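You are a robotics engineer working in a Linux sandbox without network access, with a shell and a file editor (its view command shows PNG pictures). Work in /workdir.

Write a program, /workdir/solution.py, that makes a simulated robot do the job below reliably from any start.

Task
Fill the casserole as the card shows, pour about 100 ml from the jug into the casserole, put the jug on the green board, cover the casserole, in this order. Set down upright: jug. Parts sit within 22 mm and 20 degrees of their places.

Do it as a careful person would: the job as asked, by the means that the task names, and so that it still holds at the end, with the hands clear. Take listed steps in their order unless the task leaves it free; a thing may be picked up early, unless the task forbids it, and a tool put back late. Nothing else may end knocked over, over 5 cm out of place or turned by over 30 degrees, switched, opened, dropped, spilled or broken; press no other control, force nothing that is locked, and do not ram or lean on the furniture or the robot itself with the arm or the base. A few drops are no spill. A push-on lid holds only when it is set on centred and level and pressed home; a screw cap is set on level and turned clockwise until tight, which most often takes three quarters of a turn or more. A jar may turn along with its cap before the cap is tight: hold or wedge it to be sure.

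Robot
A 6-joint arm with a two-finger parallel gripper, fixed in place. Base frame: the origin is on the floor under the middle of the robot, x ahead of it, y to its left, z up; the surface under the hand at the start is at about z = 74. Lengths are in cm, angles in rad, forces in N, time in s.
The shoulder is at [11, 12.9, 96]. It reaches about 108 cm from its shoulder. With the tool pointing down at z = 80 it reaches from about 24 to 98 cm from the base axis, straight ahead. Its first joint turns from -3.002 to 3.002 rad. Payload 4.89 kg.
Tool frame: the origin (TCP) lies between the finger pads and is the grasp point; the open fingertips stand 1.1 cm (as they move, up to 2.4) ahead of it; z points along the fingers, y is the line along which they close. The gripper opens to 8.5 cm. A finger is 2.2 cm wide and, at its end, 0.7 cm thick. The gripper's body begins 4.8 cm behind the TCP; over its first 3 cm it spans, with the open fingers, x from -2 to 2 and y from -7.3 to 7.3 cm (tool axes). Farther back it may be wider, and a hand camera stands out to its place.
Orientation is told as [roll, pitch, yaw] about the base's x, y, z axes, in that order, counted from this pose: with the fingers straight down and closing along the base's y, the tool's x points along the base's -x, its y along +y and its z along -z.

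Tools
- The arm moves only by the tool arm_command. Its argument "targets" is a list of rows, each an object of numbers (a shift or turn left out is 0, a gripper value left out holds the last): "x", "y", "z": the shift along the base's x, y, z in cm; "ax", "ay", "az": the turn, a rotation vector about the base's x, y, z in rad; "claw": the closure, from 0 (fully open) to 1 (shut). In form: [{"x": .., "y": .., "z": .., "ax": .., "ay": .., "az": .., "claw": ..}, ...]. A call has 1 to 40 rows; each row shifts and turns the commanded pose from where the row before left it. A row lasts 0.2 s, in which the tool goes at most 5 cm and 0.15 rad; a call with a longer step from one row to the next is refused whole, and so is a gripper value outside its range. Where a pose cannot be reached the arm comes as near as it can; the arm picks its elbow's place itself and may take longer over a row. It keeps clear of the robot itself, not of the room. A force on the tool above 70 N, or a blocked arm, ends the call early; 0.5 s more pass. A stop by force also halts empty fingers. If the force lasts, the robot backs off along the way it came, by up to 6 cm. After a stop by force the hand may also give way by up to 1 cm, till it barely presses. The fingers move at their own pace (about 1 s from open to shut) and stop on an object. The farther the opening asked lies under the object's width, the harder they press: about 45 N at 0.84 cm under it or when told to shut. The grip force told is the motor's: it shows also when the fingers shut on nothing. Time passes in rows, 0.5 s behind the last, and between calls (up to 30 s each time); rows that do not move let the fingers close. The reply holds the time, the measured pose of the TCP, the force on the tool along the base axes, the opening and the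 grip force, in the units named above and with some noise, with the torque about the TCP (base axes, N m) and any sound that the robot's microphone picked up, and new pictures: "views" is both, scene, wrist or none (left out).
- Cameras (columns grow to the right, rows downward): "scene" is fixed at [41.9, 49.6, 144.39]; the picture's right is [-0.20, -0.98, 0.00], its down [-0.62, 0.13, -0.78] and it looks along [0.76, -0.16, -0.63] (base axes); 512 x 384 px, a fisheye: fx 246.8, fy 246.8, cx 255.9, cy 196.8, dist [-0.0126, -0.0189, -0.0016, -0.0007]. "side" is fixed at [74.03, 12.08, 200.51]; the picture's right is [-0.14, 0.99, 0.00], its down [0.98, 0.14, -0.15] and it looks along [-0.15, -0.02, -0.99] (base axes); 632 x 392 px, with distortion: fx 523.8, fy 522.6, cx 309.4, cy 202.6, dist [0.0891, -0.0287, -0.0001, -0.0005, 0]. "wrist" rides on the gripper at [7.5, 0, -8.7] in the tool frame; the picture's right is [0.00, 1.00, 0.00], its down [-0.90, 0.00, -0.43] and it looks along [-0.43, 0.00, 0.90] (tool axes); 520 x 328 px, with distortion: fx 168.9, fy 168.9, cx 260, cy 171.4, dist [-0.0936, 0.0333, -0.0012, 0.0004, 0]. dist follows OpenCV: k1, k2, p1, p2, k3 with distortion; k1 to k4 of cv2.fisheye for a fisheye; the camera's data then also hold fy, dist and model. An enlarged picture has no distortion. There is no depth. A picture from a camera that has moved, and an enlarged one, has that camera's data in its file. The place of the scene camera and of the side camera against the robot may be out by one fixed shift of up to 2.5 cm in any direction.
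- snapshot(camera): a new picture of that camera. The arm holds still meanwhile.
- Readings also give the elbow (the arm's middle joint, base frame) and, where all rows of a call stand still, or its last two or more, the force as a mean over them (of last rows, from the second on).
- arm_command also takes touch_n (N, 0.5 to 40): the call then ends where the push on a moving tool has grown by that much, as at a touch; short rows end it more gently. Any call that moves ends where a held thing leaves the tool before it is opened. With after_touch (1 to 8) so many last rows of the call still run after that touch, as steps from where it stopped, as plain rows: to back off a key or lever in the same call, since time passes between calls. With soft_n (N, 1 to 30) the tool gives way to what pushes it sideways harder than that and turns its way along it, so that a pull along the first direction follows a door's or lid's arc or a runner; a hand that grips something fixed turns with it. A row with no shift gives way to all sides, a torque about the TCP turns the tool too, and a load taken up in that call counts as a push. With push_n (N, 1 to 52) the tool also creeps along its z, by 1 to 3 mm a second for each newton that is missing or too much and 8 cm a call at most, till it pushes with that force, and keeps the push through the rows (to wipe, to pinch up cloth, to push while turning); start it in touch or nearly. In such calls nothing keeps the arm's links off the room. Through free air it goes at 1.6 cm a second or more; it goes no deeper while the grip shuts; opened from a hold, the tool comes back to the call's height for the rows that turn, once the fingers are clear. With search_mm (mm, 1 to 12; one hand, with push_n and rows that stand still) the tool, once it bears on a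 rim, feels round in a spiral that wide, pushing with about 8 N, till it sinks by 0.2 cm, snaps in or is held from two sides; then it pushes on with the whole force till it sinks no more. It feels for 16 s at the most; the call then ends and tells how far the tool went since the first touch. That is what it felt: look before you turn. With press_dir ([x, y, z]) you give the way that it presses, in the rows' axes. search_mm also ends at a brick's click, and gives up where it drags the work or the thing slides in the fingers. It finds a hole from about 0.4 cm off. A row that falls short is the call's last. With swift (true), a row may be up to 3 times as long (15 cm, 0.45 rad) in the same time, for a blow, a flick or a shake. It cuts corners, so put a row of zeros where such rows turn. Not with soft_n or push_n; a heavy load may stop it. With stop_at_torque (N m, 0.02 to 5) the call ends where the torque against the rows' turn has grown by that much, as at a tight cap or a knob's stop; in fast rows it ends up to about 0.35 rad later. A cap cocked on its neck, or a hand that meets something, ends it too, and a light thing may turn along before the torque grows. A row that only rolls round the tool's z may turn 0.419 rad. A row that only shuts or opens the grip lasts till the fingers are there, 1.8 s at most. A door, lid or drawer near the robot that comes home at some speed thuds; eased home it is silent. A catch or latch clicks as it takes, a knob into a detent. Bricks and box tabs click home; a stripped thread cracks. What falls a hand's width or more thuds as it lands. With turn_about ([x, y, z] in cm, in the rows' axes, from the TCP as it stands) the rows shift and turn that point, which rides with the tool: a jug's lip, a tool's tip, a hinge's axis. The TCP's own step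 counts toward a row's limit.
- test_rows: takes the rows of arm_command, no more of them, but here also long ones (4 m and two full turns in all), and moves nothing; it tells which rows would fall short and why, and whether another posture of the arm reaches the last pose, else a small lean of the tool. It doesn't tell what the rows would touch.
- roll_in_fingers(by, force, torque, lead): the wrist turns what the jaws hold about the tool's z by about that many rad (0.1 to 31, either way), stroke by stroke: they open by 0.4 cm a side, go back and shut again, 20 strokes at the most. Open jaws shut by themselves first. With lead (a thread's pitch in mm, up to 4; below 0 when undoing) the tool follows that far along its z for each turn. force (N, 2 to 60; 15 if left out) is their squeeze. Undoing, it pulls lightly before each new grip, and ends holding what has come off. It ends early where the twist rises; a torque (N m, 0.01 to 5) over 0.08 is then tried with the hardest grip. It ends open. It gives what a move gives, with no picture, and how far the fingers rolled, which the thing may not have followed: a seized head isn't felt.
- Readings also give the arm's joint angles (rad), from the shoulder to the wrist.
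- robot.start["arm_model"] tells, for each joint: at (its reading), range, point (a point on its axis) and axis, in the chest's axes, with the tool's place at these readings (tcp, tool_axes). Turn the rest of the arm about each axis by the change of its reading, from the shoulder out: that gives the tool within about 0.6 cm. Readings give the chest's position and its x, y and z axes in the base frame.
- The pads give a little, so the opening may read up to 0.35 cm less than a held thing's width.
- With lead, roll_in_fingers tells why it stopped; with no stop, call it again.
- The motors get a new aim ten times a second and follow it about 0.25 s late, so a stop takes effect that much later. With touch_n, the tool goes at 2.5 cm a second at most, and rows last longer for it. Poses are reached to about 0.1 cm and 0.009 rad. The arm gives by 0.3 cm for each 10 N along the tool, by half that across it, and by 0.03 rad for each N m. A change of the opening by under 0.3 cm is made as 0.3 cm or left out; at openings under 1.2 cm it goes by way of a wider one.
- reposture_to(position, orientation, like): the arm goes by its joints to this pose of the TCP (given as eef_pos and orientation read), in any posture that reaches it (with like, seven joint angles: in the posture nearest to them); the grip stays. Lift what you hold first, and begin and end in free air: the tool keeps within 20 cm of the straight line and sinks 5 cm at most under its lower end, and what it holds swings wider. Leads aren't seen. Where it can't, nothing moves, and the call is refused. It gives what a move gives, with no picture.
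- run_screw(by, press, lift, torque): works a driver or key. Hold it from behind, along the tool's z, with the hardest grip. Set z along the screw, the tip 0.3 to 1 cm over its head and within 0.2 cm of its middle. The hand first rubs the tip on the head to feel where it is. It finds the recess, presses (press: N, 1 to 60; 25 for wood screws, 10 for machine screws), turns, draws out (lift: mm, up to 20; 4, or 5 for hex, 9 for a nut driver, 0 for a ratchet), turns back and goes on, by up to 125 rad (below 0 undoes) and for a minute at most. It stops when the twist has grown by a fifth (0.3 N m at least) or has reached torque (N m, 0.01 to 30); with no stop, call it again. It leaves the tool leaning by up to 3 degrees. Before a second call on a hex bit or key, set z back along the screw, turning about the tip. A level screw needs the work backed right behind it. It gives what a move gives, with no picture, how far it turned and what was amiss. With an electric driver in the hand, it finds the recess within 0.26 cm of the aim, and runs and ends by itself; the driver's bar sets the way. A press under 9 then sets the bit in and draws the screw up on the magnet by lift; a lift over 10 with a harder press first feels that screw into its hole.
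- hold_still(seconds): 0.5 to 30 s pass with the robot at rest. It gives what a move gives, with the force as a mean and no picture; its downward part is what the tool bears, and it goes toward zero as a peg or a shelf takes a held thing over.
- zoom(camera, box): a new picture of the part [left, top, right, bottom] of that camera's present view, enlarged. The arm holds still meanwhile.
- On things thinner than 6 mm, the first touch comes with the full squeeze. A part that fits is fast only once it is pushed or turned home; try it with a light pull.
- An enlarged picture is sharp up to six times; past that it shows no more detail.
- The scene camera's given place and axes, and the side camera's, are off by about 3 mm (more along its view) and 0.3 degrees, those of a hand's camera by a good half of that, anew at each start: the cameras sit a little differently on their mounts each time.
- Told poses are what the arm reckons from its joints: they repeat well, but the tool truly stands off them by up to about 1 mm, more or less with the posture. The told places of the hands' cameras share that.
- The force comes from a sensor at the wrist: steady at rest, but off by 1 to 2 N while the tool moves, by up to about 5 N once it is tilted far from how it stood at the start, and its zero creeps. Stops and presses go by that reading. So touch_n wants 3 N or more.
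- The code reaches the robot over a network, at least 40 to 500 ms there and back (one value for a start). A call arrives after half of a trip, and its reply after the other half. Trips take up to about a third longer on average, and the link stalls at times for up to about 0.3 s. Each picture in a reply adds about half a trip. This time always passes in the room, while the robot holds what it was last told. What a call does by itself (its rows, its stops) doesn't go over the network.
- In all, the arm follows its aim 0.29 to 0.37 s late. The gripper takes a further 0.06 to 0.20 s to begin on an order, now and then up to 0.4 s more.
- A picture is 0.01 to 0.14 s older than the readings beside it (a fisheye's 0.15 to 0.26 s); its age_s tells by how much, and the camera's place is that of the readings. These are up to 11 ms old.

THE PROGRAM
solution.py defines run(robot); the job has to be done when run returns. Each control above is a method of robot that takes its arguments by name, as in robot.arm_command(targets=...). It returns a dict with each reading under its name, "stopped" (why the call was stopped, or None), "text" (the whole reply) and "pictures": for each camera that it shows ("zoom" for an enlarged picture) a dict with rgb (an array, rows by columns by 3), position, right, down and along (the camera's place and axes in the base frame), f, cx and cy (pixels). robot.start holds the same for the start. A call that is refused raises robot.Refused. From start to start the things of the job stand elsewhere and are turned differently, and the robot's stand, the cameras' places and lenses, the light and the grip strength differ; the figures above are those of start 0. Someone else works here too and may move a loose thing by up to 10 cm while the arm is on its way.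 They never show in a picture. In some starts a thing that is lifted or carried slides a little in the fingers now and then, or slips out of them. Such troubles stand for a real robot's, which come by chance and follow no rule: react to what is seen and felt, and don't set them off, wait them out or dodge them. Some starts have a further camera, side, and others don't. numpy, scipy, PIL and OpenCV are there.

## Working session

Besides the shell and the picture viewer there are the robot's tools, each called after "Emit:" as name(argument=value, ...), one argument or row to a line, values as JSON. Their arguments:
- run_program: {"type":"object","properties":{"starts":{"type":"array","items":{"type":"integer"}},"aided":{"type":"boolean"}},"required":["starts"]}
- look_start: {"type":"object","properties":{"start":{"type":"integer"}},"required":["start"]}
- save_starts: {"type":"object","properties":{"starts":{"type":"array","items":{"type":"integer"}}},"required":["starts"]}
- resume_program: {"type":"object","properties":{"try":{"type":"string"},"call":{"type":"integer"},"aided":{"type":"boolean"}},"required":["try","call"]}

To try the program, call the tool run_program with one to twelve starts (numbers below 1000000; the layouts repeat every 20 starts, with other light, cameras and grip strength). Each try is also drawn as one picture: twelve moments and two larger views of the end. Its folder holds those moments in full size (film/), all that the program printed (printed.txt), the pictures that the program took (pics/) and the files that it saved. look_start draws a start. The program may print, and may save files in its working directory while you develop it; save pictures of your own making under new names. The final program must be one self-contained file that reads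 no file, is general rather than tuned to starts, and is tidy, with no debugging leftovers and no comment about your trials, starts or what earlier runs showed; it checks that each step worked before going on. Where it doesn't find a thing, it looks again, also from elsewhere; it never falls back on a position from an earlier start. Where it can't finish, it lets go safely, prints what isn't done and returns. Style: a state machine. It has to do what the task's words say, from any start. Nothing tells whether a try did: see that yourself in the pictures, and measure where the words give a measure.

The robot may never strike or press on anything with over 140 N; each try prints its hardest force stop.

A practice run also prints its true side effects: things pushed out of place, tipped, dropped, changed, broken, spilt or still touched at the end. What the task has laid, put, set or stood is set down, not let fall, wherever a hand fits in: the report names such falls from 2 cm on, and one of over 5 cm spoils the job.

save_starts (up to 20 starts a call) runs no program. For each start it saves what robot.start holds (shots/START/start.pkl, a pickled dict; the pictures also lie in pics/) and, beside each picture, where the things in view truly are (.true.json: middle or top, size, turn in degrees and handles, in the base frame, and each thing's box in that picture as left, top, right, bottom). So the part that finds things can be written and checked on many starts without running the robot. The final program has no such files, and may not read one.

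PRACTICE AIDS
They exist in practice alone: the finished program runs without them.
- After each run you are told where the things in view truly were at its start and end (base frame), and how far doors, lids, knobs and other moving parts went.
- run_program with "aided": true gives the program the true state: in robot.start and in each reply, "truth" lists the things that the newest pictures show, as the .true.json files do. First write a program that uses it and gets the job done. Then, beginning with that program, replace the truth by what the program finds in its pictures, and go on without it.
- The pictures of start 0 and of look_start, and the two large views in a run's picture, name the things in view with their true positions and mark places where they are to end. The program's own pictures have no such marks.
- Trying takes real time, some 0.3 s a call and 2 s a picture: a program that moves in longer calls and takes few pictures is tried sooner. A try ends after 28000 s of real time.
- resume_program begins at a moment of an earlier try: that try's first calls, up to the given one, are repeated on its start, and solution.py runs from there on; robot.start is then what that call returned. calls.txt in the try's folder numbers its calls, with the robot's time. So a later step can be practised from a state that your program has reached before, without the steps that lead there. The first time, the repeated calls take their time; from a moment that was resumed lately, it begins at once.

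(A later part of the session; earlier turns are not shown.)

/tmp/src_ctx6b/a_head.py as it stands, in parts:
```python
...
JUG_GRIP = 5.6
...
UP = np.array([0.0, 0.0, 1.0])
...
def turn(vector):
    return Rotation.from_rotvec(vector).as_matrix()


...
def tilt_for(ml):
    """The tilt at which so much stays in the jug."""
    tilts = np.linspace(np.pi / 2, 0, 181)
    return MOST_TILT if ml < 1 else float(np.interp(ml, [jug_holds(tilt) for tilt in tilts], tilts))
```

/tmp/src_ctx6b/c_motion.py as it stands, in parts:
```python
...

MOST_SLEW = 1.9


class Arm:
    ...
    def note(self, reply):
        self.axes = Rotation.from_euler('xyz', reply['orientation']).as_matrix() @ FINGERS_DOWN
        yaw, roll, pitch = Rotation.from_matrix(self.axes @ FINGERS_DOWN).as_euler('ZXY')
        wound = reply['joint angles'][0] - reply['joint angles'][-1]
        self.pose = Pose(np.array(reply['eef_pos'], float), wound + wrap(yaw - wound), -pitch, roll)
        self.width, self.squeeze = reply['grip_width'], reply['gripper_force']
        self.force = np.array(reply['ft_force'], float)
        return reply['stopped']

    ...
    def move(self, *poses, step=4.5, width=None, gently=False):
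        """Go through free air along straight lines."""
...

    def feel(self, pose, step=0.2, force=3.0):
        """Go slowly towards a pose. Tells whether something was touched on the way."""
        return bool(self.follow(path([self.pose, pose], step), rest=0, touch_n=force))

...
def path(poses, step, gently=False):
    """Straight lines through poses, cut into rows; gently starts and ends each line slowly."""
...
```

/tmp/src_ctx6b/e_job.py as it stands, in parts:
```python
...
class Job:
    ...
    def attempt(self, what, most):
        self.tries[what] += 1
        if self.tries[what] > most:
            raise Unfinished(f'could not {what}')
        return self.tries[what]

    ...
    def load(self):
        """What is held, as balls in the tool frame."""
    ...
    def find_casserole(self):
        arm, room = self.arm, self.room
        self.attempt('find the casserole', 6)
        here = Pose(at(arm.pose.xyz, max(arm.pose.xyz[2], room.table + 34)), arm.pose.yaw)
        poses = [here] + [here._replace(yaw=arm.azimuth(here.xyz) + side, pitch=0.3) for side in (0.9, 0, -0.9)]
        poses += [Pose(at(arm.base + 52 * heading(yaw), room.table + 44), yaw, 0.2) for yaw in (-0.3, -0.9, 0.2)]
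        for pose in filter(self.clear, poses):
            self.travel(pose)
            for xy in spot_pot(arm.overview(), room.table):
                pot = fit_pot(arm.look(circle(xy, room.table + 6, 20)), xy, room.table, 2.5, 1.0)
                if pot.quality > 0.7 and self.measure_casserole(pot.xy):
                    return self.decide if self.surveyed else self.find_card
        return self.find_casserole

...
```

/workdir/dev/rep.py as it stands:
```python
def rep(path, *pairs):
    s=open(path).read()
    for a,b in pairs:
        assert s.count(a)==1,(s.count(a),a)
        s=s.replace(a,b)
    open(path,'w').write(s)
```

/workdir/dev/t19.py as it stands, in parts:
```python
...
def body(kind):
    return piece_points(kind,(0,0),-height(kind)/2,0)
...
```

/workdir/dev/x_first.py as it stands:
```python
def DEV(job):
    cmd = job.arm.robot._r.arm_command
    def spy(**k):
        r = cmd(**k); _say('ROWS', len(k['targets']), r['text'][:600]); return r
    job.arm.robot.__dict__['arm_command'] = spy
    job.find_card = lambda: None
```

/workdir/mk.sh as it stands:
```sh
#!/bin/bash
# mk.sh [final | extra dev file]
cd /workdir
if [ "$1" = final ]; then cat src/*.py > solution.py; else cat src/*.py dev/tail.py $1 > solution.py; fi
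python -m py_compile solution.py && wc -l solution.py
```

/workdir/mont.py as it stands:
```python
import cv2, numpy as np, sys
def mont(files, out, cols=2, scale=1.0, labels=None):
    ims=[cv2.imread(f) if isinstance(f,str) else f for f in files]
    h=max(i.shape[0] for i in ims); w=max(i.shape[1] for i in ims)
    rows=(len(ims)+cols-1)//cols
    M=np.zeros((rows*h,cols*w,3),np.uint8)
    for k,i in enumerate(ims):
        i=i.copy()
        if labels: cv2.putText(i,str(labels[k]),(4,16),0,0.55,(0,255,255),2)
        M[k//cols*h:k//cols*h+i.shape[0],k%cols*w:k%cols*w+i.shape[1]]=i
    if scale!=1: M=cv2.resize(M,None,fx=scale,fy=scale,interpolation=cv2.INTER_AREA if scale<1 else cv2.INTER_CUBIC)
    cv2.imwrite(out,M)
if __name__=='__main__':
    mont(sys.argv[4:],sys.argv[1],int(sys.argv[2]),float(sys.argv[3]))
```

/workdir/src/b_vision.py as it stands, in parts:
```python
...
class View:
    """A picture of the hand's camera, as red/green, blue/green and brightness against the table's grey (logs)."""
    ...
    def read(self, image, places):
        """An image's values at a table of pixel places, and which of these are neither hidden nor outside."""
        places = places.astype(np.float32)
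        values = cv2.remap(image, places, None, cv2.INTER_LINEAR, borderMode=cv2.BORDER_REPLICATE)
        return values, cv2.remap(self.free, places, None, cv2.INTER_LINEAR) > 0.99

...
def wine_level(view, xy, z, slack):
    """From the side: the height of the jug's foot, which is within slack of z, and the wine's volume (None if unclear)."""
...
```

```bash
cd /workdir && cat runs/055_start145/printed.txt; sed -n 315,345p runs/055_start145/calls.txt | cut -c1-200; ls runs/055_start145/pics | tail -40 | tr '\n' ' '; cat runs/057_start144/log.txt | head -30
```

```text
Trying again: the arm was stopped (stopped in row 6: the held thing left the tool; the commanded pose is now the measured one).
Trying again: the fingers closed on no potato half.
Stopped: could not find and take the jug. Not done: putting the jug on the board, covering the casserole.
315 642.9 s zoom
316 644.9 s arm_command
317 645.0 s zoom
318 647.2 s arm_command
319 647.2 s zoom
320 649.4 s arm_command
321 649.5 s zoom
322 651.5 s arm_command
323 654.0 s arm_command
324 658.2 s arm_command
325 658.2 s zoom
326 658.3 s snapshot
327 662.8 s arm_command
328 671.5 s arm_command
329 677.2 s arm_command
330 682.4 s arm_command
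331 687.0 s arm_command
332 687.0 s zoom
333 687.1 s snapshot
334 689.4 s arm_command
335 689.5 s zoom
336 689.6 s snapshot
337 691.9 s arm_command
338 691.9 s zoom
339 692.0 s snapshot
340 696.6 s arm_command
341 696.6 s snapshot
342 700.3 s arm_command
343 700.3 s zoom
344 702.6 s arm_command
345 704.9 s arm_command
621_wrist.json 621_wrist.png 622_zoom.json 622_zoom.png 623_zoom.json 623_zoom.png 624_zoom.json 624_zoom.png 626_wrist.json 626_wrist.png 627_zoom.json 627_zoom.png 628_zoom.json 628_zoom.png 629_zoom.json 629_zoom.png 631_wrist.json 631_wrist.png 632_zoom.json 632_zoom.png 633_zoom.json 633_zoom.png 634_zoom.json 634_zoom.png 636_wrist.json 636_wrist.png 637_zoom.json 637_zoom.png 638_zoom.json 638_zoom.png 639_zoom.json 639_zoom.png 641_wrist.json 641_wrist.png 642_zoom.json 642_zoom.png 643_zoom.json 643_zoom.png 644_zoom.json 644_zoom.png    0.0   # [-10.69 -76.87 107.57] y0 p-0 r0 w8.53/0.00 0.0N [0. 0. 0.] 
   0.0 STATE decide
   0.0 STATE find_casserole
   0.0 ROWS 23 t: 2.9
eef_pos: [-10.69, -76.86, 107.77]
orientation: [0.003, -0.141, -1.302]
ft_force: [0.4, 0.2, 0.1]
moment: [-0.04, 0.04, -0.01]
grip_width: 8.53
gripper_force: 0.1
joint angles: [-1.984, 0.639, 0.0, 0.918, 1.665, 1.478, -0.677]
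elbow: [-3.6, -23.49, 130.11]
out of reach, approached as far as the arm can: row 11 (row 11: the arm would meet the robot's body; short by 0.0 cm and 0.105 rad)
joints allow a turn about the tool's z of: [3.665, -2.269]
chest position: [-0.0, -0.0, 96.0]
chest axes: [[1.0, 0.0, 0.0], [0.0, 1.0, 0.0], [0.0, 0.0, 1.0]]
   2.9   # [-10.69 -76.86 107.77] y-75 p8 r0 w8.53/8.53 0.1N [0.4 0.2 0.1] 
   2.9 DISTURBED the arm did not get there
   2.9 STATE recover
   2.9 ROWS 2 t: 4.0
eef_pos: [-10.69, -76.86, 107.77]
orientation: [0.003, -0.141, -1.3]
ft_force: [0.7, 0.1, -0.2]
mean force: [0.49, 0.1, -0.05]
moment: [-0.04, 0.06, -0.02]
grip_width: 8.53
gripper_force: 0.1
joint angles: [-1.984, 0.639, 0.0, 0.918, 1.665, 1.478, -0.679]
elbow: [-3.6, -23.49, 130.11]
joints allow a turn about the tool's z of: [3.665, -2.269]
```

```bash
cd /workdir && cat dev/rep.py && python - <<'E'
import sys; sys.path.insert(0,'dev')
from rep import rep
rep('src/c_motion.py',
("MOST_SLEW = 1.9\n", "MOST_SLEW, EASY_SLEW = 1.9, 1.6\n"),
("""        wound = reply['joint angles'][0] - reply['joint angles'][-1]
""", """        self.slew = reply['joint angles'][0]
        wound = self.slew - reply['joint angles'][-1]
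"""),
("""    def feel(self, pose, step=0.2, force=3.0):
""", """    def swing_in(self):
        \"\"\"Turn about the first joint alone, if that has brought the arm near the robot's body.\"\"\"
        swing, pose = np.clip(self.slew, -EASY_SLEW, EASY_SLEW) - self.slew, self.pose
        if abs(swing) > 0.05:
            self.move(*[pose._replace(xyz=self.base + turn(part * UP) @ (pose.xyz - self.base), yaw=pose.yaw + part)
                        for part in np.linspace(0, swing, 9)[1:]])

    def feel(self, pose, step=0.2, force=3.0):
"""))
rep('src/e_job.py',
("""        self.attempt('find the casserole', 6)
""", """        self.attempt('find the casserole', 6)
        arm.swing_in()
"""))
E
python - <<'E'
import pickle,glob,numpy as np,re
rows=[]
for f in glob.glob('/workdir/shots/*/start.pkl'):
    s=pickle.load(open(f,'rb')); rows.append((s['joint angles'][0], int(f.split('/')[-2]), np.round(s['eef_pos'],0)))
rows.sort(key=lambda r:r[0])
for r in rows[:14]+rows[-3:]: print(r)
print(min(r[2][2] for r in rows))
E
```

```text
def rep(path, *pairs):
    s=open(path).read()
    for a,b in pairs:
        assert s.count(a)==1,(s.count(a),a)
        s=s.replace(a,b)
    open(path,'w').write(s)
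(-1.977, 128, array([ -3., -56., 117.]))
(-1.955, 144, array([-11., -77., 108.]))
(-1.871, 1057, array([  5., -49., 119.]))
(-1.864, 1004, array([  4., -53., 115.]))
(-1.855, 1018, array([  6., -49., 113.]))
(-1.845, 1049, array([  4., -56., 112.]))
(-1.82, 1035, array([  6., -52., 118.]))
(-1.817, 9, array([  8., -49., 117.]))
(-1.744, 1024, array([ 10., -54., 113.]))
(-1.726, 8, array([ 11., -52., 112.]))
(-1.703, 1058, array([ 12., -55., 114.]))
(-1.651, 1008, array([ 15., -54., 116.]))
(-1.604, 1012, array([ 18., -54., 114.]))
(-1.504, 1038, array([ 23., -51., 116.]))
(0.567, 1031, array([ 39.,  37., 120.]))
(0.579, 13, array([ 44.,  41., 116.]))
(0.628, 1016, array([ 42.,  42., 115.]))
108.0
```

```bash
cd /workdir && ./mk.sh dev/x_first.py
```

```text
2037 solution.py
```

Emit:
run_program(
  starts=[144,128,28,57,9],
  aided=true,
)

```text
start 144: the program ran to its end; ended at 8 s after 6 calls; force stops 0; side effects: none; picture: runs/061_start144/film.png
truly, at the start (base frame, cm): casserole middle [63.5, -53.6, 78.3], turned -138.0 degrees; seared beef joint middle [13.4, -63.2, 76.7], turned 44.0 degrees; seared beef joint middle [23.3, -54.8, 76.7], turned 38.0 degrees; carrot chunk middle [28.4, -85.6, 76.2], turned 97.0 degrees; carrot chunk middle [33.2, -81.4, 76.2], turned 44.0 degrees; carrot chunk middle [38.1, -77.3, 76.2], turned -176.0 degrees; carrot chunk middle [43.0, -73.2, 76.2], turned 93.0 degrees; carrot chunk middle [24.3, -80.8, 76.2], turned 86.0 degrees; potato half middle [20.2, -76.0, 76.0], turned 132.0 degrees; potato half middle [25.1, -71.8, 76.0], turned -138.0 degrees; potato half middle [29.9, -67.7, 76.0], turned 156.0 degrees; potato half middle [34.8, -63.6, 76.0], turned 76.0 degrees; potato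 half middle [38.9, -68.4, 76.0], turned 147.0 degrees; peeled shallot middle [29.2, -76.6, 76.4], turned 47.0 degrees; peeled shallot middle [34.0, -72.5, 76.4], turned 128.0 degrees; carrot round middle [15.9, -70.9, 75.4], turned 154.0 degrees
truly, at the end (base frame, cm): casserole middle [63.5, -53.6, 78.3], turned -138.0 degrees; seared beef joint middle [13.4, -63.2, 76.7], turned 44.0 degrees; seared beef joint middle [23.3, -54.8, 76.7], turned 38.0 degrees; carrot chunk middle [28.4, -85.6, 76.2], turned 97.0 degrees; carrot chunk middle [33.2, -81.4, 76.2], turned 44.0 degrees; carrot chunk middle [38.1, -77.3, 76.2], turned -176.0 degrees; carrot chunk middle [43.0, -73.2, 76.2], turned 93.0 degrees; carrot chunk middle [24.3, -80.8, 76.2], turned 86.0 degrees; potato half middle [20.2, -76.0, 76.0], turned 132.0 degrees; potato half middle [25.1, -71.8, 76.0], turned -138.0 degrees; potato half middle [29.9, -67.7, 76.0], turned 156.0 degrees; potato half middle [34.8, -63.6, 76.0], turned 76.0 degrees; potato half middle [38.9, -68.4, 76.0], turned 147.0 degrees; peeled shallot middle [29.2, -76.6, 76.4], turned 47.0 degrees; peeled shallot middle [34.0, -72.5, 76.4], turned 128.0 degrees; carrot round middle [15.9, -70.9, 75.4], turned 154.0 degrees

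start 128: the program ran to its end; ended at 7 s after 6 calls; force stops 0; side effects: none; picture: runs/061_start128/film.png
truly, at the start (base frame, cm): casserole middle [62.4, -50.6, 78.3], turned -137.0 degrees; seared beef joint middle [21.1, -53.9, 76.7], turned -15.0 degrees; seared beef joint middle [33.5, -57.9, 76.7], turned -20.0 degrees; carrot chunk middle [10.0, -78.4, 76.2], turned 39.0 degrees; carrot chunk middle [16.0, -80.4, 76.2], turned -14.0 degrees; carrot chunk middle [22.1, -82.3, 76.2], turned 125.0 degrees; carrot chunk middle [28.2, -84.3, 76.2], turned 35.0 degrees; carrot chunk middle [11.9, -72.4, 76.2], turned 28.0 degrees; potato half middle [13.8, -66.4, 76.0], turned 73.0 degrees; potato half middle [19.9, -68.4, 76.0], turned 164.0 degrees; potato half middle [26.0, -70.3, 76.0], turned 98.0 degrees; potato half middle [32.1, -72.3, 76.0], turned 18.0 degrees; potato half middle [30.2, -78.3, 76.0], turned 89.0 degrees; peeled shallot middle [18.0, -74.4, 76.4], turned -11.0 degrees; peeled shallot middle [24.1, -76.3, 76.4], turned 69.0 degrees; carrot round middle [15.9, -60.0, 75.4], turned 96.0 degrees
truly, at the end (base frame, cm): casserole middle [62.4, -50.6, 78.3], turned -137.0 degrees; seared beef joint middle [21.1, -53.9, 76.7], turned -15.0 degrees; seared beef joint middle [33.5, -57.9, 76.7], turned -20.0 degrees; carrot chunk middle [10.0, -78.4, 76.2], turned 39.0 degrees; carrot chunk middle [16.0, -80.4, 76.2], turned -14.0 degrees; carrot chunk middle [22.1, -82.3, 76.2], turned 125.0 degrees; carrot chunk middle [28.2, -84.3, 76.2], turned 35.0 degrees; carrot chunk middle [11.9, -72.4, 76.2], turned 28.0 degrees; potato half middle [13.8, -66.4, 76.0], turned 73.0 degrees; potato half middle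 [19.9, -68.4, 76.0], turned 164.0 degrees; potato half middle [26.0, -70.3, 76.0], turned 98.0 degrees; potato half middle [32.1, -72.3, 76.0], turned 18.0 degrees; potato half middle [30.2, -78.3, 76.0], turned 89.0 degrees; peeled shallot middle [18.0, -74.4, 76.4], turned -11.0 degrees; peeled shallot middle [24.1, -76.3, 76.4], turned 69.0 degrees; carrot round middle [15.9, -60.0, 75.4], turned 96.0 degrees

start 28: the program ran to its end; ended at 8 s after 6 calls; force stops 0; side effects: none; picture: runs/061_start28/film.png
truly, at the start (base frame, cm): casserole middle [62.4, -50.6, 78.3], turned -137.0 degrees; seared beef joint middle [21.1, -53.9, 76.7], turned -15.0 degrees; seared beef joint middle [33.5, -57.9, 76.7], turned -20.0 degrees; carrot chunk middle [10.0, -78.4, 76.2], turned 39.0 degrees; carrot chunk middle [16.0, -80.4, 76.2], turned -14.0 degrees; carrot chunk middle [22.1, -82.3, 76.2], turned 125.0 degrees; carrot chunk middle [28.2, -84.3, 76.2], turned 35.0 degrees; carrot chunk middle [11.9, -72.4, 76.2], turned 28.0 degrees; potato half middle [13.8, -66.4, 76.0], turned 73.0 degrees; potato half middle [19.9, -68.4, 76.0], turned 164.0 degrees; potato half middle [26.0, -70.3, 76.0], turned 98.0 degrees; potato half middle [32.1, -72.3, 76.0], turned 18.0 degrees; potato half middle [30.2, -78.3, 76.0], turned 89.0 degrees; peeled shallot middle [18.0, -74.4, 76.4], turned -11.0 degrees; peeled shallot middle [24.1, -76.3, 76.4], turned 69.0 degrees; carrot round middle [15.9, -60.0, 75.4], turned 96.0 degrees
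truly, at the end (base frame, cm): casserole middle [62.4, -50.6, 78.3], turned -137.0 degrees; seared beef joint middle [21.1, -53.9, 76.7], turned -15.0 degrees; seared beef joint middle [33.5, -57.9, 76.7], turned -20.0 degrees; carrot chunk middle [10.0, -78.4, 76.2], turned 39.0 degrees; carrot chunk middle [16.0, -80.4, 76.2], turned -14.0 degrees; carrot chunk middle [22.1, -82.3, 76.2], turned 125.0 degrees; carrot chunk middle [28.2, -84.3, 76.2], turned 35.0 degrees; carrot chunk middle [11.9, -72.4, 76.2], turned 28.0 degrees; potato half middle [13.8, -66.4, 76.0], turned 73.0 degrees; potato half middle [19.9, -68.4, 76.0], turned 164.0 degrees; potato half middle [26.0, -70.3, 76.0], turned 98.0 degrees; potato half middle [32.1, -72.3, 76.0], turned 18.0 degrees; potato half middle [30.2, -78.3, 76.0], turned 89.0 degrees; peeled shallot middle [18.0, -74.4, 76.4], turned -11.0 degrees; peeled shallot middle [24.1, -76.3, 76.4], turned 69.0 degrees; carrot round middle [15.9, -60.0, 75.4], turned 96.0 degrees

start 57: the program ran to its end; ended at 8 s after 6 calls; force stops 0; side effects: none; picture: runs/061_start57/film.png
truly, at the start (base frame, cm): casserole middle [70.1, -42.1, 78.3], turned -138.0 degrees; seared beef joint middle [28.9, -50.5, 76.7], turned -12.0 degrees; seared beef joint middle [41.5, -53.8, 76.7], turned -17.0 degrees; carrot chunk middle [19.1, -75.5, 76.2], turned 42.0 degrees; carrot chunk middle [25.2, -77.1, 76.2], turned -11.0 degrees; carrot chunk middle [31.4, -78.8, 76.2], turned 128.0 degrees; carrot chunk middle [37.6, -80.4, 76.2], turned 38.0 degrees; carrot chunk middle [20.7, -69.4, 76.2], turned 31.0 degrees; potato half middle [22.3, -63.3, 76.0], turned 76.0 degrees; potato half middle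 [28.5, -65.0, 76.0], turned 167.0 degrees; potato half middle [34.7, -66.6, 76.0], turned 101.0 degrees; potato half middle [40.9, -68.3, 76.0], turned 21.0 degrees; potato half middle [39.2, -74.3, 76.0], turned 92.0 degrees; peeled shallot middle [26.9, -71.1, 76.4], turned -8.0 degrees; peeled shallot middle [33.0, -72.7, 76.4], turned 72.0 degrees; carrot round middle [24.0, -56.8, 75.4], turned 98.0 degrees
truly, at the end (base frame, cm): casserole middle [70.1, -42.1, 78.3], turned -138.0 degrees; seared beef joint middle [28.9, -50.5, 76.7], turned -12.0 degrees; seared beef joint middle [41.5, -53.8, 76.7], turned -17.0 degrees; carrot chunk middle [19.1, -75.5, 76.2], turned 42.0 degrees; carrot chunk middle [25.2, -77.1, 76.2], turned -11.0 degrees; carrot chunk middle [31.4, -78.8, 76.2], turned 128.0 degrees; carrot chunk middle [37.6, -80.4, 76.2], turned 38.0 degrees; carrot chunk middle [20.7, -69.4, 76.2], turned 31.0 degrees; potato half middle [22.3, -63.3, 76.0], turned 76.0 degrees; potato half middle [28.5, -65.0, 76.0], turned 167.0 degrees; potato half middle [34.7, -66.6, 76.0], turned 101.0 degrees; potato half middle [40.9, -68.3, 76.0], turned 21.0 degrees; potato half middle [39.2, -74.3, 76.0], turned 92.0 degrees; peeled shallot middle [26.9, -71.1, 76.4], turned -8.0 degrees; peeled shallot middle [33.0, -72.7, 76.4], turned 72.0 degrees; carrot round middle [24.0, -56.8, 75.4], turned 98.0 degrees

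start 9: the program ran to its end; ended at 9 s after 6 calls; force stops 0; side effects: none; picture: runs/061_start9/film.png
truly, at the start (base frame, cm): casserole middle [61.6, -42.9, 78.3], turned -138.0 degrees; seared beef joint middle [33.2, -48.3, 76.7], turned -44.0 degrees; seared beef joint middle [42.1, -57.8, 76.7], turned -49.0 degrees; carrot chunk middle [11.5, -64.1, 76.2], turned 10.0 degrees; carrot chunk middle [15.9, -68.8, 76.2], turned -44.0 degrees; carrot chunk middle [20.2, -73.5, 76.2], turned 96.0 degrees; carrot chunk middle [24.6, -78.2, 76.2], turned 6.0 degrees; carrot chunk middle [16.2, -59.9, 76.2], turned -2.0 degrees; potato half middle [20.8, -55.6, 76.0], turned 44.0 degrees; potato half middle [25.1, -60.3, 76.0], turned 134.0 degrees; potato half middle [29.5, -65.0, 76.0], turned 69.0 degrees; potato half middle [33.8, -69.7, 76.0], turned -11.0 degrees; potato half middle [29.2, -73.9, 76.0], turned 59.0 degrees; peeled shallot middle [20.5, -64.6, 76.4], turned -41.0 degrees; peeled shallot middle [24.9, -69.2, 76.4], turned 40.0 degrees; carrot round middle [25.7, -51.0, 75.4], turned 66.0 degrees
truly, at the end (base frame, cm): casserole middle [61.6, -42.9, 78.3], turned -138.0 degrees; seared beef joint middle [33.2, -48.3, 76.7], turned -44.0 degrees; seared beef joint middle [42.1, -57.8, 76.7], turned -49.0 degrees; carrot chunk middle [11.5, -64.1, 76.2], turned 10.0 degrees; carrot chunk middle [15.9, -68.8, 76.2], turned -44.0 degrees; carrot chunk middle [20.2, -73.5, 76.2], turned 96.0 degrees; carrot chunk middle [24.6, -78.2, 76.2], turned 6.0 degrees; carrot chunk middle [16.2, -59.9, 76.2], turned -2.0 degrees; potato half middle [20.8, -55.6, 76.0], turned 44.0 degrees; potato half middle [25.1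, -60.3, 76.0], turned 134.0 degrees; potato half middle [29.5, -65.0, 76.0], turned 69.0 degrees; potato half middle [33.8, -69.7, 76.0], turned -11.0 degrees; potato half middle [29.2, -73.9, 76.0], turned 59.0 degrees; peeled shallot middle [20.5, -64.6, 76.4], turned -41.0 degrees; peeled shallot middle [24.9, -69.2, 76.4], turned 40.0 degrees; carrot round middle [25.7, -51.0, 75.4], turned 66.0 degrees
```

```bash
cd /workdir && ls runs/055_start145/pics/*.png | awk -F/ '{print $NF}' | sed -n '/^36/p;/^37/p;/^38/p;/^39/p' | tr '\n' ' '; python - <<'E'
exec(open('dev/lib.py').read())
fs=[f for f in sorted(glob.glob('runs/055_start145/pics/*.png')) if 366<=int(f.split('/')[-1][:3])<=392]
ims=[cv2.imread(f) for f in fs]
mont([cv2.resize(i,None,fx=(k:=min(420/i.shape[1],330/i.shape[0])),fy=k) for i in ims],'v/a.png',4,1,labels=[f.split('/')[-1] for f in fs])
E
```

```text
361_zoom.png 363_zoom.png 365_zoom.png 367_zoom.png 371_zoom.png 372_wrist.png 379_zoom.png 380_wrist.png 382_zoom.png 383_wrist.png 385_zoom.png 386_wrist.png 388_wrist.png 390_zoom.png 395_zoom.png 397_zoom.png 
```

View /workdir/v/a.png

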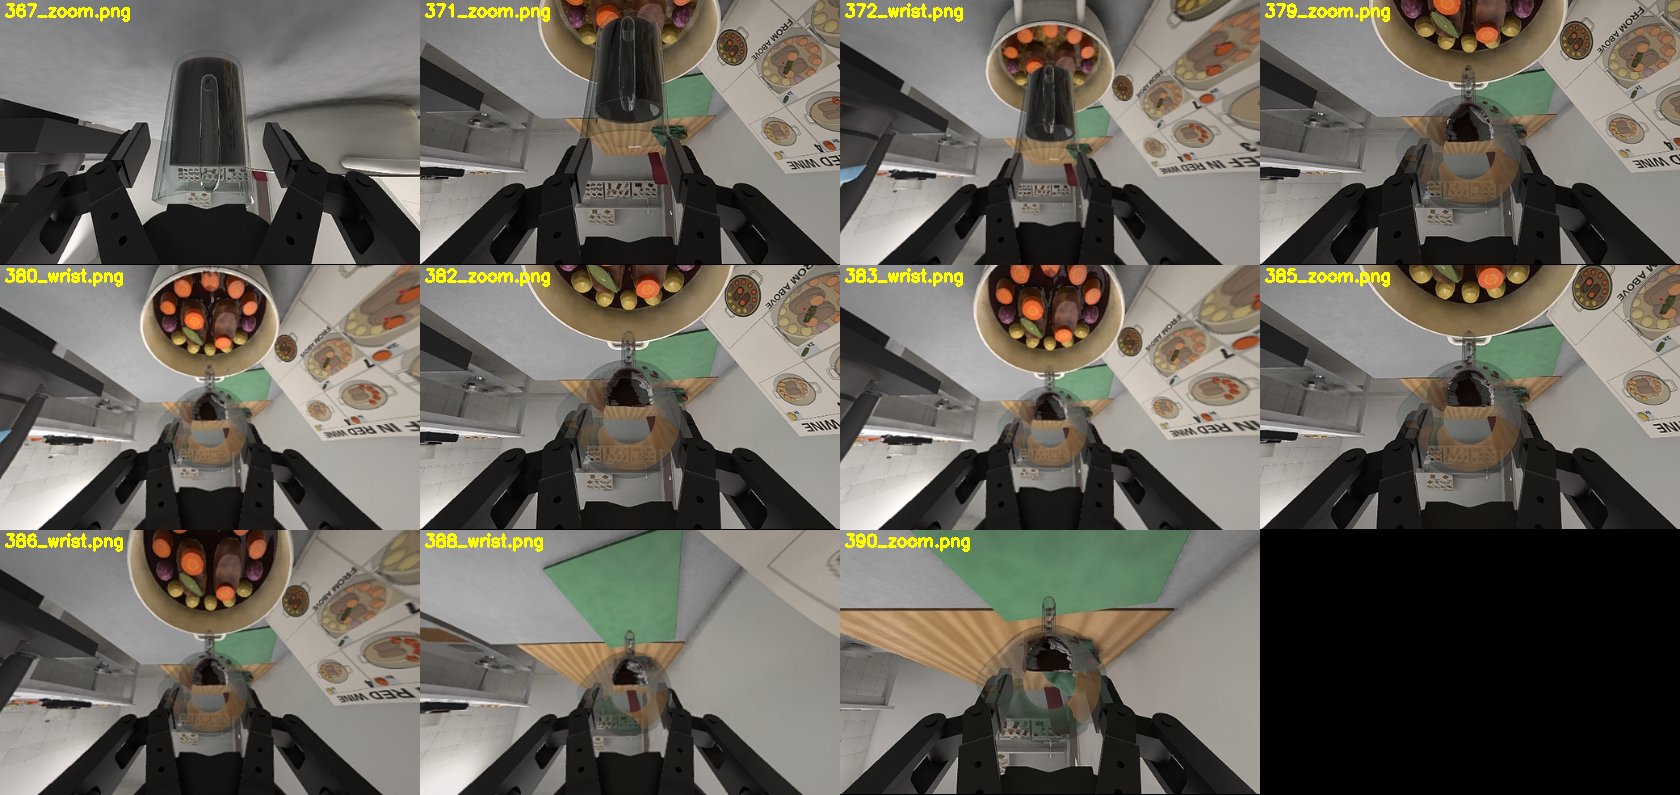

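```bash
cd /workdir && cat > dev/held.py <<'E'
exec(open('dev/lib.py').read())
import os
for f in sorted(glob.glob('runs/*/data.pkl')):
    run=f.split('/')[1]
    try: d=pickle.load(open(f,'rb'))
    except Exception as e: continue
    if 'log' not in d: continue
    L=[e for e in d['log'] if isinstance(e,dict) and e.get('by')=='read_held_jug']
    if not L or not os.path.exists(f'runs/{run}/log.txt'): continue
    st=[l.split('->')[1].strip() for l in open(f'runs/{run}/log.txt') if 'wine_level' in l]
    out=[]
    for e in L:
        v=View(e['pic'],e['grey'],e['xyz'],e['axes'],e['width']); foot=e['xyz'][2]-JUG_GRIP
        s,ml=wine_level(v,e['xyz'][:2],foot,0.75)
        out.append('%s %.2f/%s'%(e['state'][:3],foot-s,None if ml is None else round(ml)))
    print(run,[x.split(', ')[1][:-1].split('.')[0] for x in st[:4]],out)
E
python dev/held.py | tr -d "'" | cut -c1-170
```

```text
009_start1 [121, 122, 2, 26] [pou 0.09/122, pou 0.05/2, put 0.17/27]
010_start10 [120, 119, 23, 23] [pou 0.09/119, pou 0.09/23, put 0.05/23]
010_start4 [117, 117, 25, 27] [pou 0.01/118, pou -0.07/25, pou 0.01/27, pou -0.07/13, put 0.09/15]
010_start6 [120, 118, 23, 25] [pou 0.05/119, pou 0.01/24, put 0.13/26]
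010_start7 [118, 108, 16, 20] [pou -0.11/108, pou -0.27/16, put -0.07/21]
010_start8 [117, 116, 23, 24] [pou -0.47/116, pou -0.71/26, pou -0.71/27, pou 0.00/None, put -0.71/16]
010_start9 [120, 118, 20, 22] [pou -0.07/119, pou -0.11/21, put 0.01/23]
013_start0 [120, 122, 23, 25] [pou -0.11/123, pou -0.11/24, put -0.07/24]
016_start11 [118, 118, 118, 116] [gau -0.07/119, gau -0.19/17, put -0.03/19]
016_start12 [119, 118, 118, 117] [gau -0.11/119, gau -0.11/17, put -0.11/17]
016_start13 [117, 117, 118, 117] [gau -0.23/116, gau -0.31/16, put -0.19/16]
016_start14 [118, 119, 109, 118] [gau -0.07/119, gau -0.11/18, put -0.03/18]
017_start15 [119, 119, 118, 117] [gau -0.11/118, gau 0.73/33, gau -0.15/16, gau -0.11/16, put -0.15/16]
017_start16 [119, 119, 120, 120] [gau 0.01/119, gau 0.01/19, put 0.01/19]
017_start17 [117, 117, 117, 116] [gau -0.35/116, gau -0.39/16, put -0.39/16]
017_start18 [118, 119, 119, 117] [gau -0.31/116, gau -0.27/18, put -0.19/19]
017_start5 [120, 120, 118, 117] [gau -0.11/119, gau 0.73/33, gau 0.25/24, gau 0.25/24, put 0.21/2]
018_start19 [120, 120, 120, 120] [gau -0.19/116, gau -0.19/19, put -0.03/20]
018_start3 [119, 120, 118, 120] [gau -0.11/117, gau -0.19/19, gau 0.25/21, gau 0.21/20, gau 0.00/None, put 0.57/10]
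018_start4 [118, 119, 120, 118] [gau -0.19/117, gau -0.07/18, put -0.07/17]
020_start23 [118, 120, 119, 119] [gau -0.03/120, gau -0.07/19, gau -0.07/19, gau -0.07/18, put -0.07/19]
024_start40 [118, 118, 119, 117] [gau -0.15/117, gau -0.31/16, put -0.03/19]
024_start41 [118, 119, 118, 117] [gau -0.19/116, gau 0.33/20, put 0.25/19]
024_start42 [120, 96, 108, 118] [gau -0.11/118, gau -0.07/19, put 0.01/19]
024_start46 [119, 119, 118, 117] [gau -0.15/118, gau 0.73/35, gau -0.11/19, gau -0.11/19, put -0.07/19]
024_start47 [119, 97, 107, 118] [gau -0.23/117, gau -0.07/22, put 0.01/23]
024_start48 [120, 120, 119, 115] [gau -0.07/118, gau 0.69/31, gau 0.13/21, gau 0.05/20, put 0.17/21]
027_start50 [119, 119, 118, 117] [gau -0.19/116, gau -0.15/117, gau -0.23/17, put -0.15/18]
027_start52 [120, 119, 118, 117] [gau -0.35/114, gau -0.23/117, gau -0.23/18, put -0.23/2]
027_start55 [119, 120, 120, 118] [gau -0.23/117, gau -0.23/117, gau -0.11/22, put -0.07/20]
028_start50 [118, 117, 118, 117] [gau -0.31/116, gau -0.31/115, gau -0.27/17, put -0.27/17]
028_start52 [120, 120, 119, 117] [gau -0.03/121, gau -0.15/119, gau -0.19/24, put -0.23/26]
028_start55 [120, 120, 120, 119] [gau -0.31/116, gau -0.35/116, gau -0.19/22, put -0.11/22]
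030_start60 [118, 119, 107, 117] [gau -0.07/119, gau -0.11/19]
030_start61 [118, 118, 106, 118] [gau -0.23/116, gau -0.27/14]
030_start63 [117, 120, 108, 118] [gau -0.07/118, gau -0.11/16]
031_start61 [117, 119, 106, 117] [gau -0.31/116, gau -0.27/17]
031_start63 [118, 120, 109, 119] [gau 0.05/120, gau 0.05/20]
031_start71 [118, 119, 118, 117] [gau -0.15/119, gau -0.11/19]
032_start64 [120, 120, 120, 118] [gau -0.11/120, gau -0.11/21, put -0.11/21]
032_start65 [120, 120, 120, 120] [gau -0.23/119, gau -0.23/20, put 0.53/3]
032_start69 [119, 119, 120, 119] [gau 0.09/121, gau 0.05/19, put 0.05/19]
032_start72 [119, 120, 120, 120] [gau -0.07/119, gau -0.07/20, put -0.07/19]
032_start73 [118, 119, 119, 118] [gau -0.23/116, gau -0.15/19, put -0.11/18]
032_start74 [119, 120, 119, 118] [gau -0.15/118, gau -0.19/21, put -0.11/2]
032_start77 [119, 119, 120, 119] [gau -0.03/120, gau -0.03/20, put -0.03/20]
032_start78 [118, 119, 118, 117] [gau -0.23/116, gau -0.35/14, put -0.19/17]
032_start79 [118, 118, 119, 117] [gau -0.31/117, gau -0.39/16, put -0.35/16]
043_start80 [118, 119, 119, 118] [gau 0.33/116, gau 0.37/32, gau 0.37/32, gau 0.37/32, gau 0.29/2, gau 0.33/2, gau 0.37/2, put 0.41/2]
043_start81 [118, 119, 117, 117] [gau -0.23/117, gau -0.23/18, put -0.19/18]
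043_start82 [120, 120, 105, 117] [gau -0.35/116, gau -0.23/16, put -0.11/17]
043_start83 [117, 118, 118, 117] [gau -0.11/119, gau -0.11/17, put -0.11/18]
043_start84 [118, 119, 119, 117] [gau -0.11/118, gau -0.07/18, put -0.07/17]
043_start85 [120, 120, 121, 119] [gau -0.07/120, gau -0.03/19, put 0.01/2]
043_start86 [119, 119, 119, 118] [gau 0.25/117, gau 0.33/28, gau 0.29/27, gau 0.33/29, gau 0.21/13, put 0.45/16]
043_start87 [120, 96, 106, 117] [gau -0.07/108, gau -0.07/6, put -0.07/5]
043_start88 [120, 120, 120, 119] [gau -0.11/122, gau -0.07/24, put 0.53/23]
043_start89 [117, 117, 118, 117] [gau -0.19/118, gau -0.23/17, put -0.23/17]
053_start129 [119, 118, 119, 119] [gau -0.19/118, gau -0.23/20, put -0.15/21]
053_start132 [120, 121, 120, 120] [gau 0.05/121, gau 0.05/22, put 0.01/21]
054_start132 [115, 115, 115, 114] [gau 0.01/114, gau -0.03/13, put 0.01/13]
```

```bash
cd /workdir; python - <<'E'
exec(open('dev/lib.py').read())
ims=[];labs=[]
for run in ('043_start80','043_start86','043_start87'):
    d=pickle.load(open(f'runs/{run}/data.pkl','rb'))['log']
    idx=[i for i,e in enumerate(d) if e['by']=='read_held_jug']
    st=[i for i,e in enumerate(d) if e['by']=='take_jug'][-1:]
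    for i in st+[idx[0],idx[1],idx[-2],idx[-1]]:
        im=d[i]['pic']['rgb'][...,::-1]; w=im.shape[1]
        im=im[:, w//2-150:w//2+150]; ims.append(cv2.resize(im,(330,360))); labs.append(f'{run[-2:]} {i} {d[i]["state"][:5]}')
mont(ims,'v/a.png',5,1,labels=labs)
E
```

```text
(no output)
```

View /workdir/v/a.png

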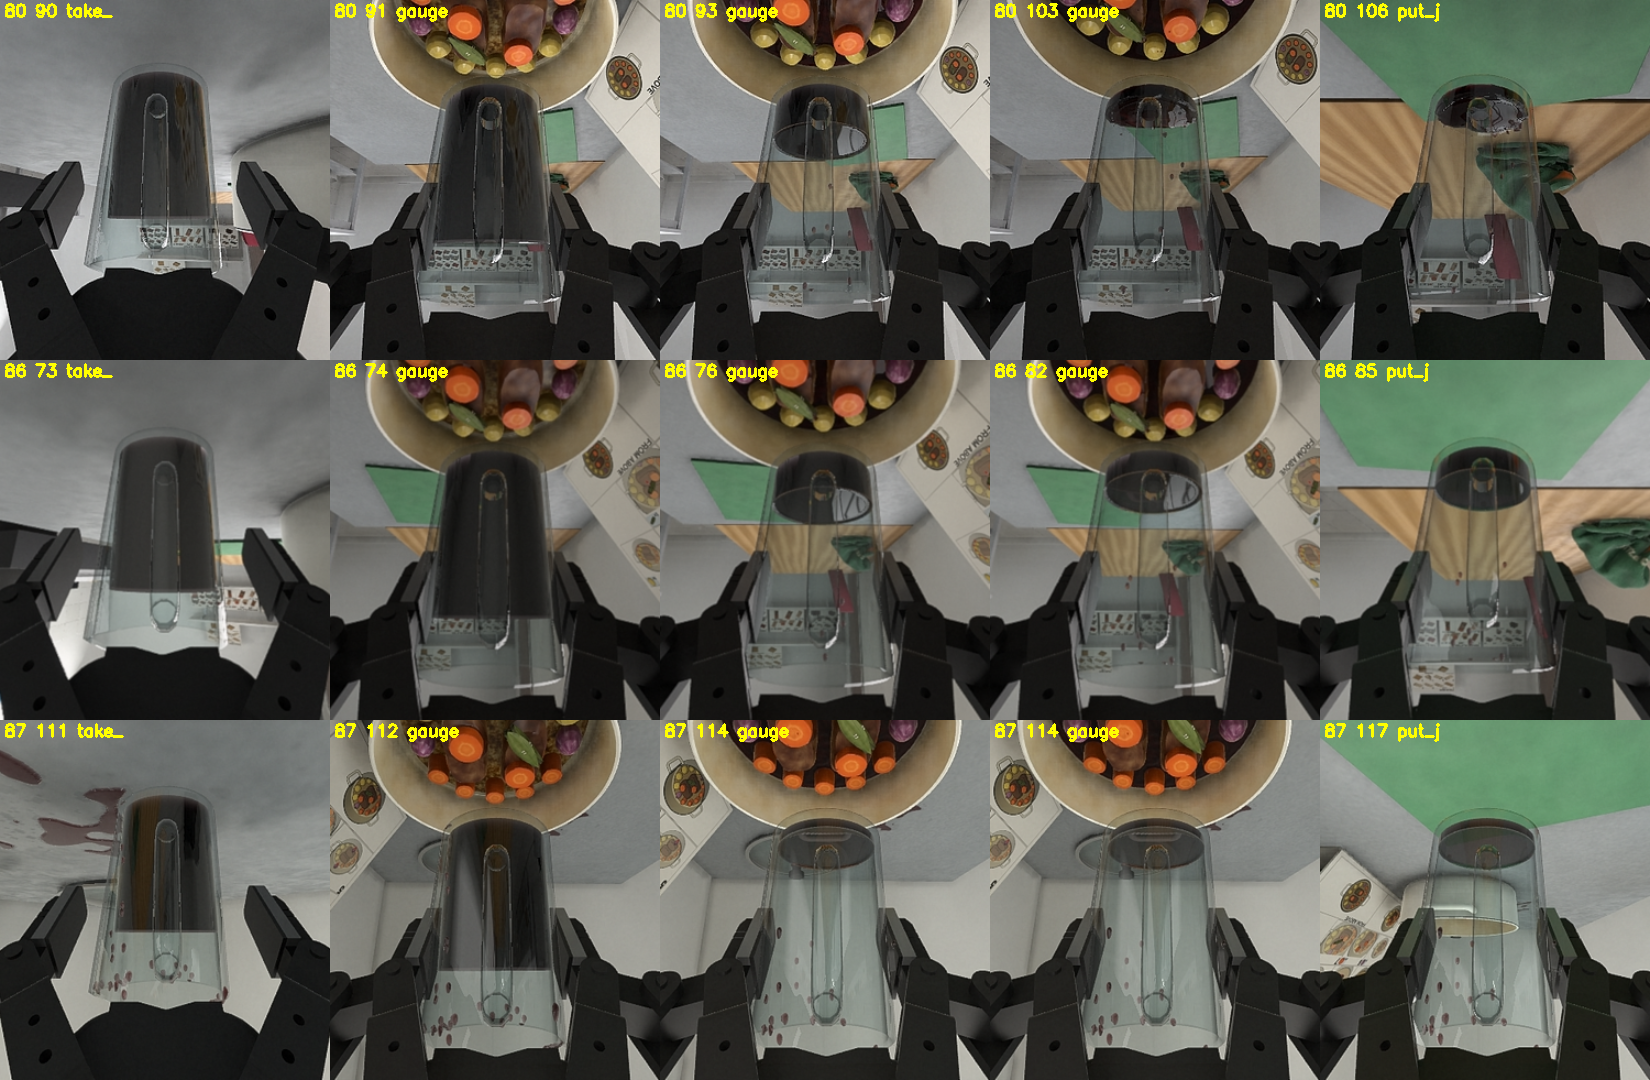

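```bash
cd /workdir && for r in 043_start80 043_start86; do echo $r; awk '/STATE gauge_wine/{f=1} /STATE put_jug/{f=0} f' runs/$r/log.txt | grep -v "pic \|track_pot" | cut -c1-110 | head -44; done; python - <<'E'
exec(open('dev/lib.py').read())
for ml in (40,32,28,25,20,18,15,13,10,5,2): print(ml, round(np.degrees(tilt_for(ml)),1), end='; ')
E
ls -d /tmp/src_* /tmp/final_*; grep -n "further" /tmp/src_*/e_job.py | head
```

```text
043_start80
 671.4 STATE gauge_wine
 675.7   # [ 69.83  24.44 101.59] y-94 p45 r-0 w5.30/4.30 19.8N [-0.3 -0.1 -1.7] 
 675.7      wine_level -> [95.66, 115.76]
 675.7 STATE pour
 680.2   # [69.16 10.76 87.27] y-93 p45 r0 w5.30/4.30 19.4N [-0.7 -0.4 -1.8] 
 689.0   # [69.17 12.   86.45] y-93 p-17 r-0 w5.30/4.30 19.8N [-1.5  0.1 -3.1] 
 694.6   # [69.15 11.49 85.87] y-93 p-36 r-0 w5.30/4.30 19.7N [-1.9  0.4 -3.2] 
 699.8   # [69.16 10.78 87.23] y-93 p45 r-0 w5.30/4.30 19.1N [-0.6 -0.5 -0.4] 
 699.8 STATE gauge_wine
 704.2   # [ 69.75  22.49 101.58] y-93 p45 r-0 w5.30/4.30 19.1N [-0.6 -0.8 -0.9] 
 704.2      wine_level -> [95.60, 31.91]
 704.2 STATE gauge_wine
 706.9   # [ 69.63  20.54 101.58] y-93 p45 r0 w5.30/4.30 19.4N [-0.4  0.2 -0.2] 
 706.9      wine_level -> [95.59, 31.91]
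 706.9 STATE gauge_wine
 709.3   # [ 69.5   18.49 101.61] y-93 p45 r-0 w5.30/4.30 19.1N [ 0.   0.  -0.6] 
 709.3      wine_level -> [95.65, 31.91]
 709.3 STATE pour
 713.8   # [69.17 10.73 87.24] y-93 p45 r-0 w5.30/4.30 19.6N [-0.4 -0.4 -0.4] 
 722.6   # [69.23 11.26 86.11] y-93 p-41 r-0 w5.30/4.30 19.5N [-2.3 -0.1 -2.7] 
 725.8   # [69.25 10.89 86.43] y-93 p-47 r-0 w5.30/4.30 19.4N [-1.7 -0.5 -3.7] 
 731.6   # [69.07 10.82 87.27] y-93 p45 r0 w5.30/4.30 19.2N [-0.6 -0.5 -0.2] 
 731.6 STATE gauge_wine
 736.1   # [ 69.83  24.41 101.57] y-93 p45 r-0 w5.30/4.30 19.4N [-0.3 -0.8 -0.4] 
 736.1      wine_level -> [95.68, 2.23]
 736.1 STATE gauge_wine
 738.5   # [ 69.8   22.52 101.58] y-93 p45 r0 w5.30/4.30 18.9N [-0.5  0.2 -0.4] 
 738.5      wine_level -> [95.64, 2.23]
 738.5 STATE gauge_wine
 741.1   # [ 69.69  20.45 101.58] y-93 p45 r0 w5.30/4.30 19.3N [-0.8 -0.1 -0.9] 
 741.1      wine_level -> [95.59, 2.97]
043_start86
 551.9 STATE gauge_wine
 556.1   # [ 70.06  27.5  101.48] y-89 p45 r-0 w5.32/4.30 19.6N [-1.8  1.  -3.2] 
 556.1      wine_level -> [95.63, 117.24]
 556.1 STATE pour
 560.6   # [70.15 13.54 87.06] y-89 p45 r0 w5.32/4.30 19.7N [-1.3  0.8 -2.6] 
 569.3   # [70.23 15.1  86.38] y-89 p-17 r-0 w5.32/4.30 19.4N [-0.9 -0.3 -1.6] 
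 575.1   # [70.26 14.48 85.7 ] y-89 p-36 r-1 w5.32/4.30 20.2N [-1.6 -0.4 -1.5] 
 580.2   # [70.15 13.73 87.07] y-89 p45 r0 w5.32/4.30 19.4N [-1.2  1.  -2. ] 
 580.2 STATE gauge_wine
 584.5   # [ 69.97  25.39 101.48] y-89 p45 r0 w5.32/4.30 20.5N [-1.2  0.3 -2.5] 
 584.5      wine_level -> [95.58, 28.20]
 584.5 STATE gauge_wine
 587.2   # [ 70.08  23.37 101.54] y-89 p45 r-0 w5.32/4.30 19.6N [-0.9  1.2 -2. ] 
 587.2      wine_level -> [95.63, 28.20]
 587.2 STATE gauge_wine
 589.9   # [ 70.07  21.41 101.49] y-89 p45 r0 w5.32/4.30 19.6N [-0.9  1.2 -2.2] 
 589.9      wine_level -> [95.57, 28.20]
 589.9 STATE pour
 594.2   # [70.21 13.68 87.14] y-89 p45 r0 w5.32/4.30 19.5N [-1.4  1.  -1.4] 
 603.0   # [70.24 14.21 86.04] y-89 p-40 r-0 w5.32/4.30 19.9N [-2.  -0.4 -1.6] 
 604.7   # [70.24 14.22 86.05] y-89 p-40 r-0 w5.32/4.30 19.7N [-2.  -0.7 -1.5] 
 610.1   # [70.1  13.68 87.11] y-89 p45 r0 w5.32/4.30 19.7N [-1.4  0.6 -2. ] 
 610.1 STATE gauge_wine
 614.7   # [ 69.95  27.37 101.47] y-89 p45 r-0 w5.32/4.30 19.7N [-1.2  0.9 -2.5] 
 614.7      wine_level -> [95.66, 12.61]
40 71.9; 32 74.5; 28 75.9; 25 77.0; 20 78.8; 18 79.6; 15 80.8; 13 81.7; 10 83.1; 5 85.7; 2 87.7; /tmp/final_047.py
/tmp/final_049.py
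/tmp/final_055.py
/tmp/src_ctx3
/tmp/src_ctx4a
/tmp/src_ctx4b
/tmp/src_ctx5a
/tmp/src_ctx6a
/tmp/src_ctx6b
/tmp/src_ctx6a/e_job.py:553:        further = min(self.tilt + 0.7 * (tilt_for(aim) - tilt_for(left)), MOST_TILT)
/tmp/src_ctx6a/e_job.py:554:        start, most = max(tilt_for(left) - 0.12, 0), max(tilt_for(aim - POUR_LAG), further)
/tmp/src_ctx6b/e_job.py:554:        further = min(self.tilt + 0.7 * (tilt_for(aim) - tilt_for(left)), MOST_TILT)
/tmp/src_ctx6b/e_job.py:555:        start, most = max(tilt_for(left) - 0.12, 0), max(tilt_for(aim - POUR_LAG), further)
```

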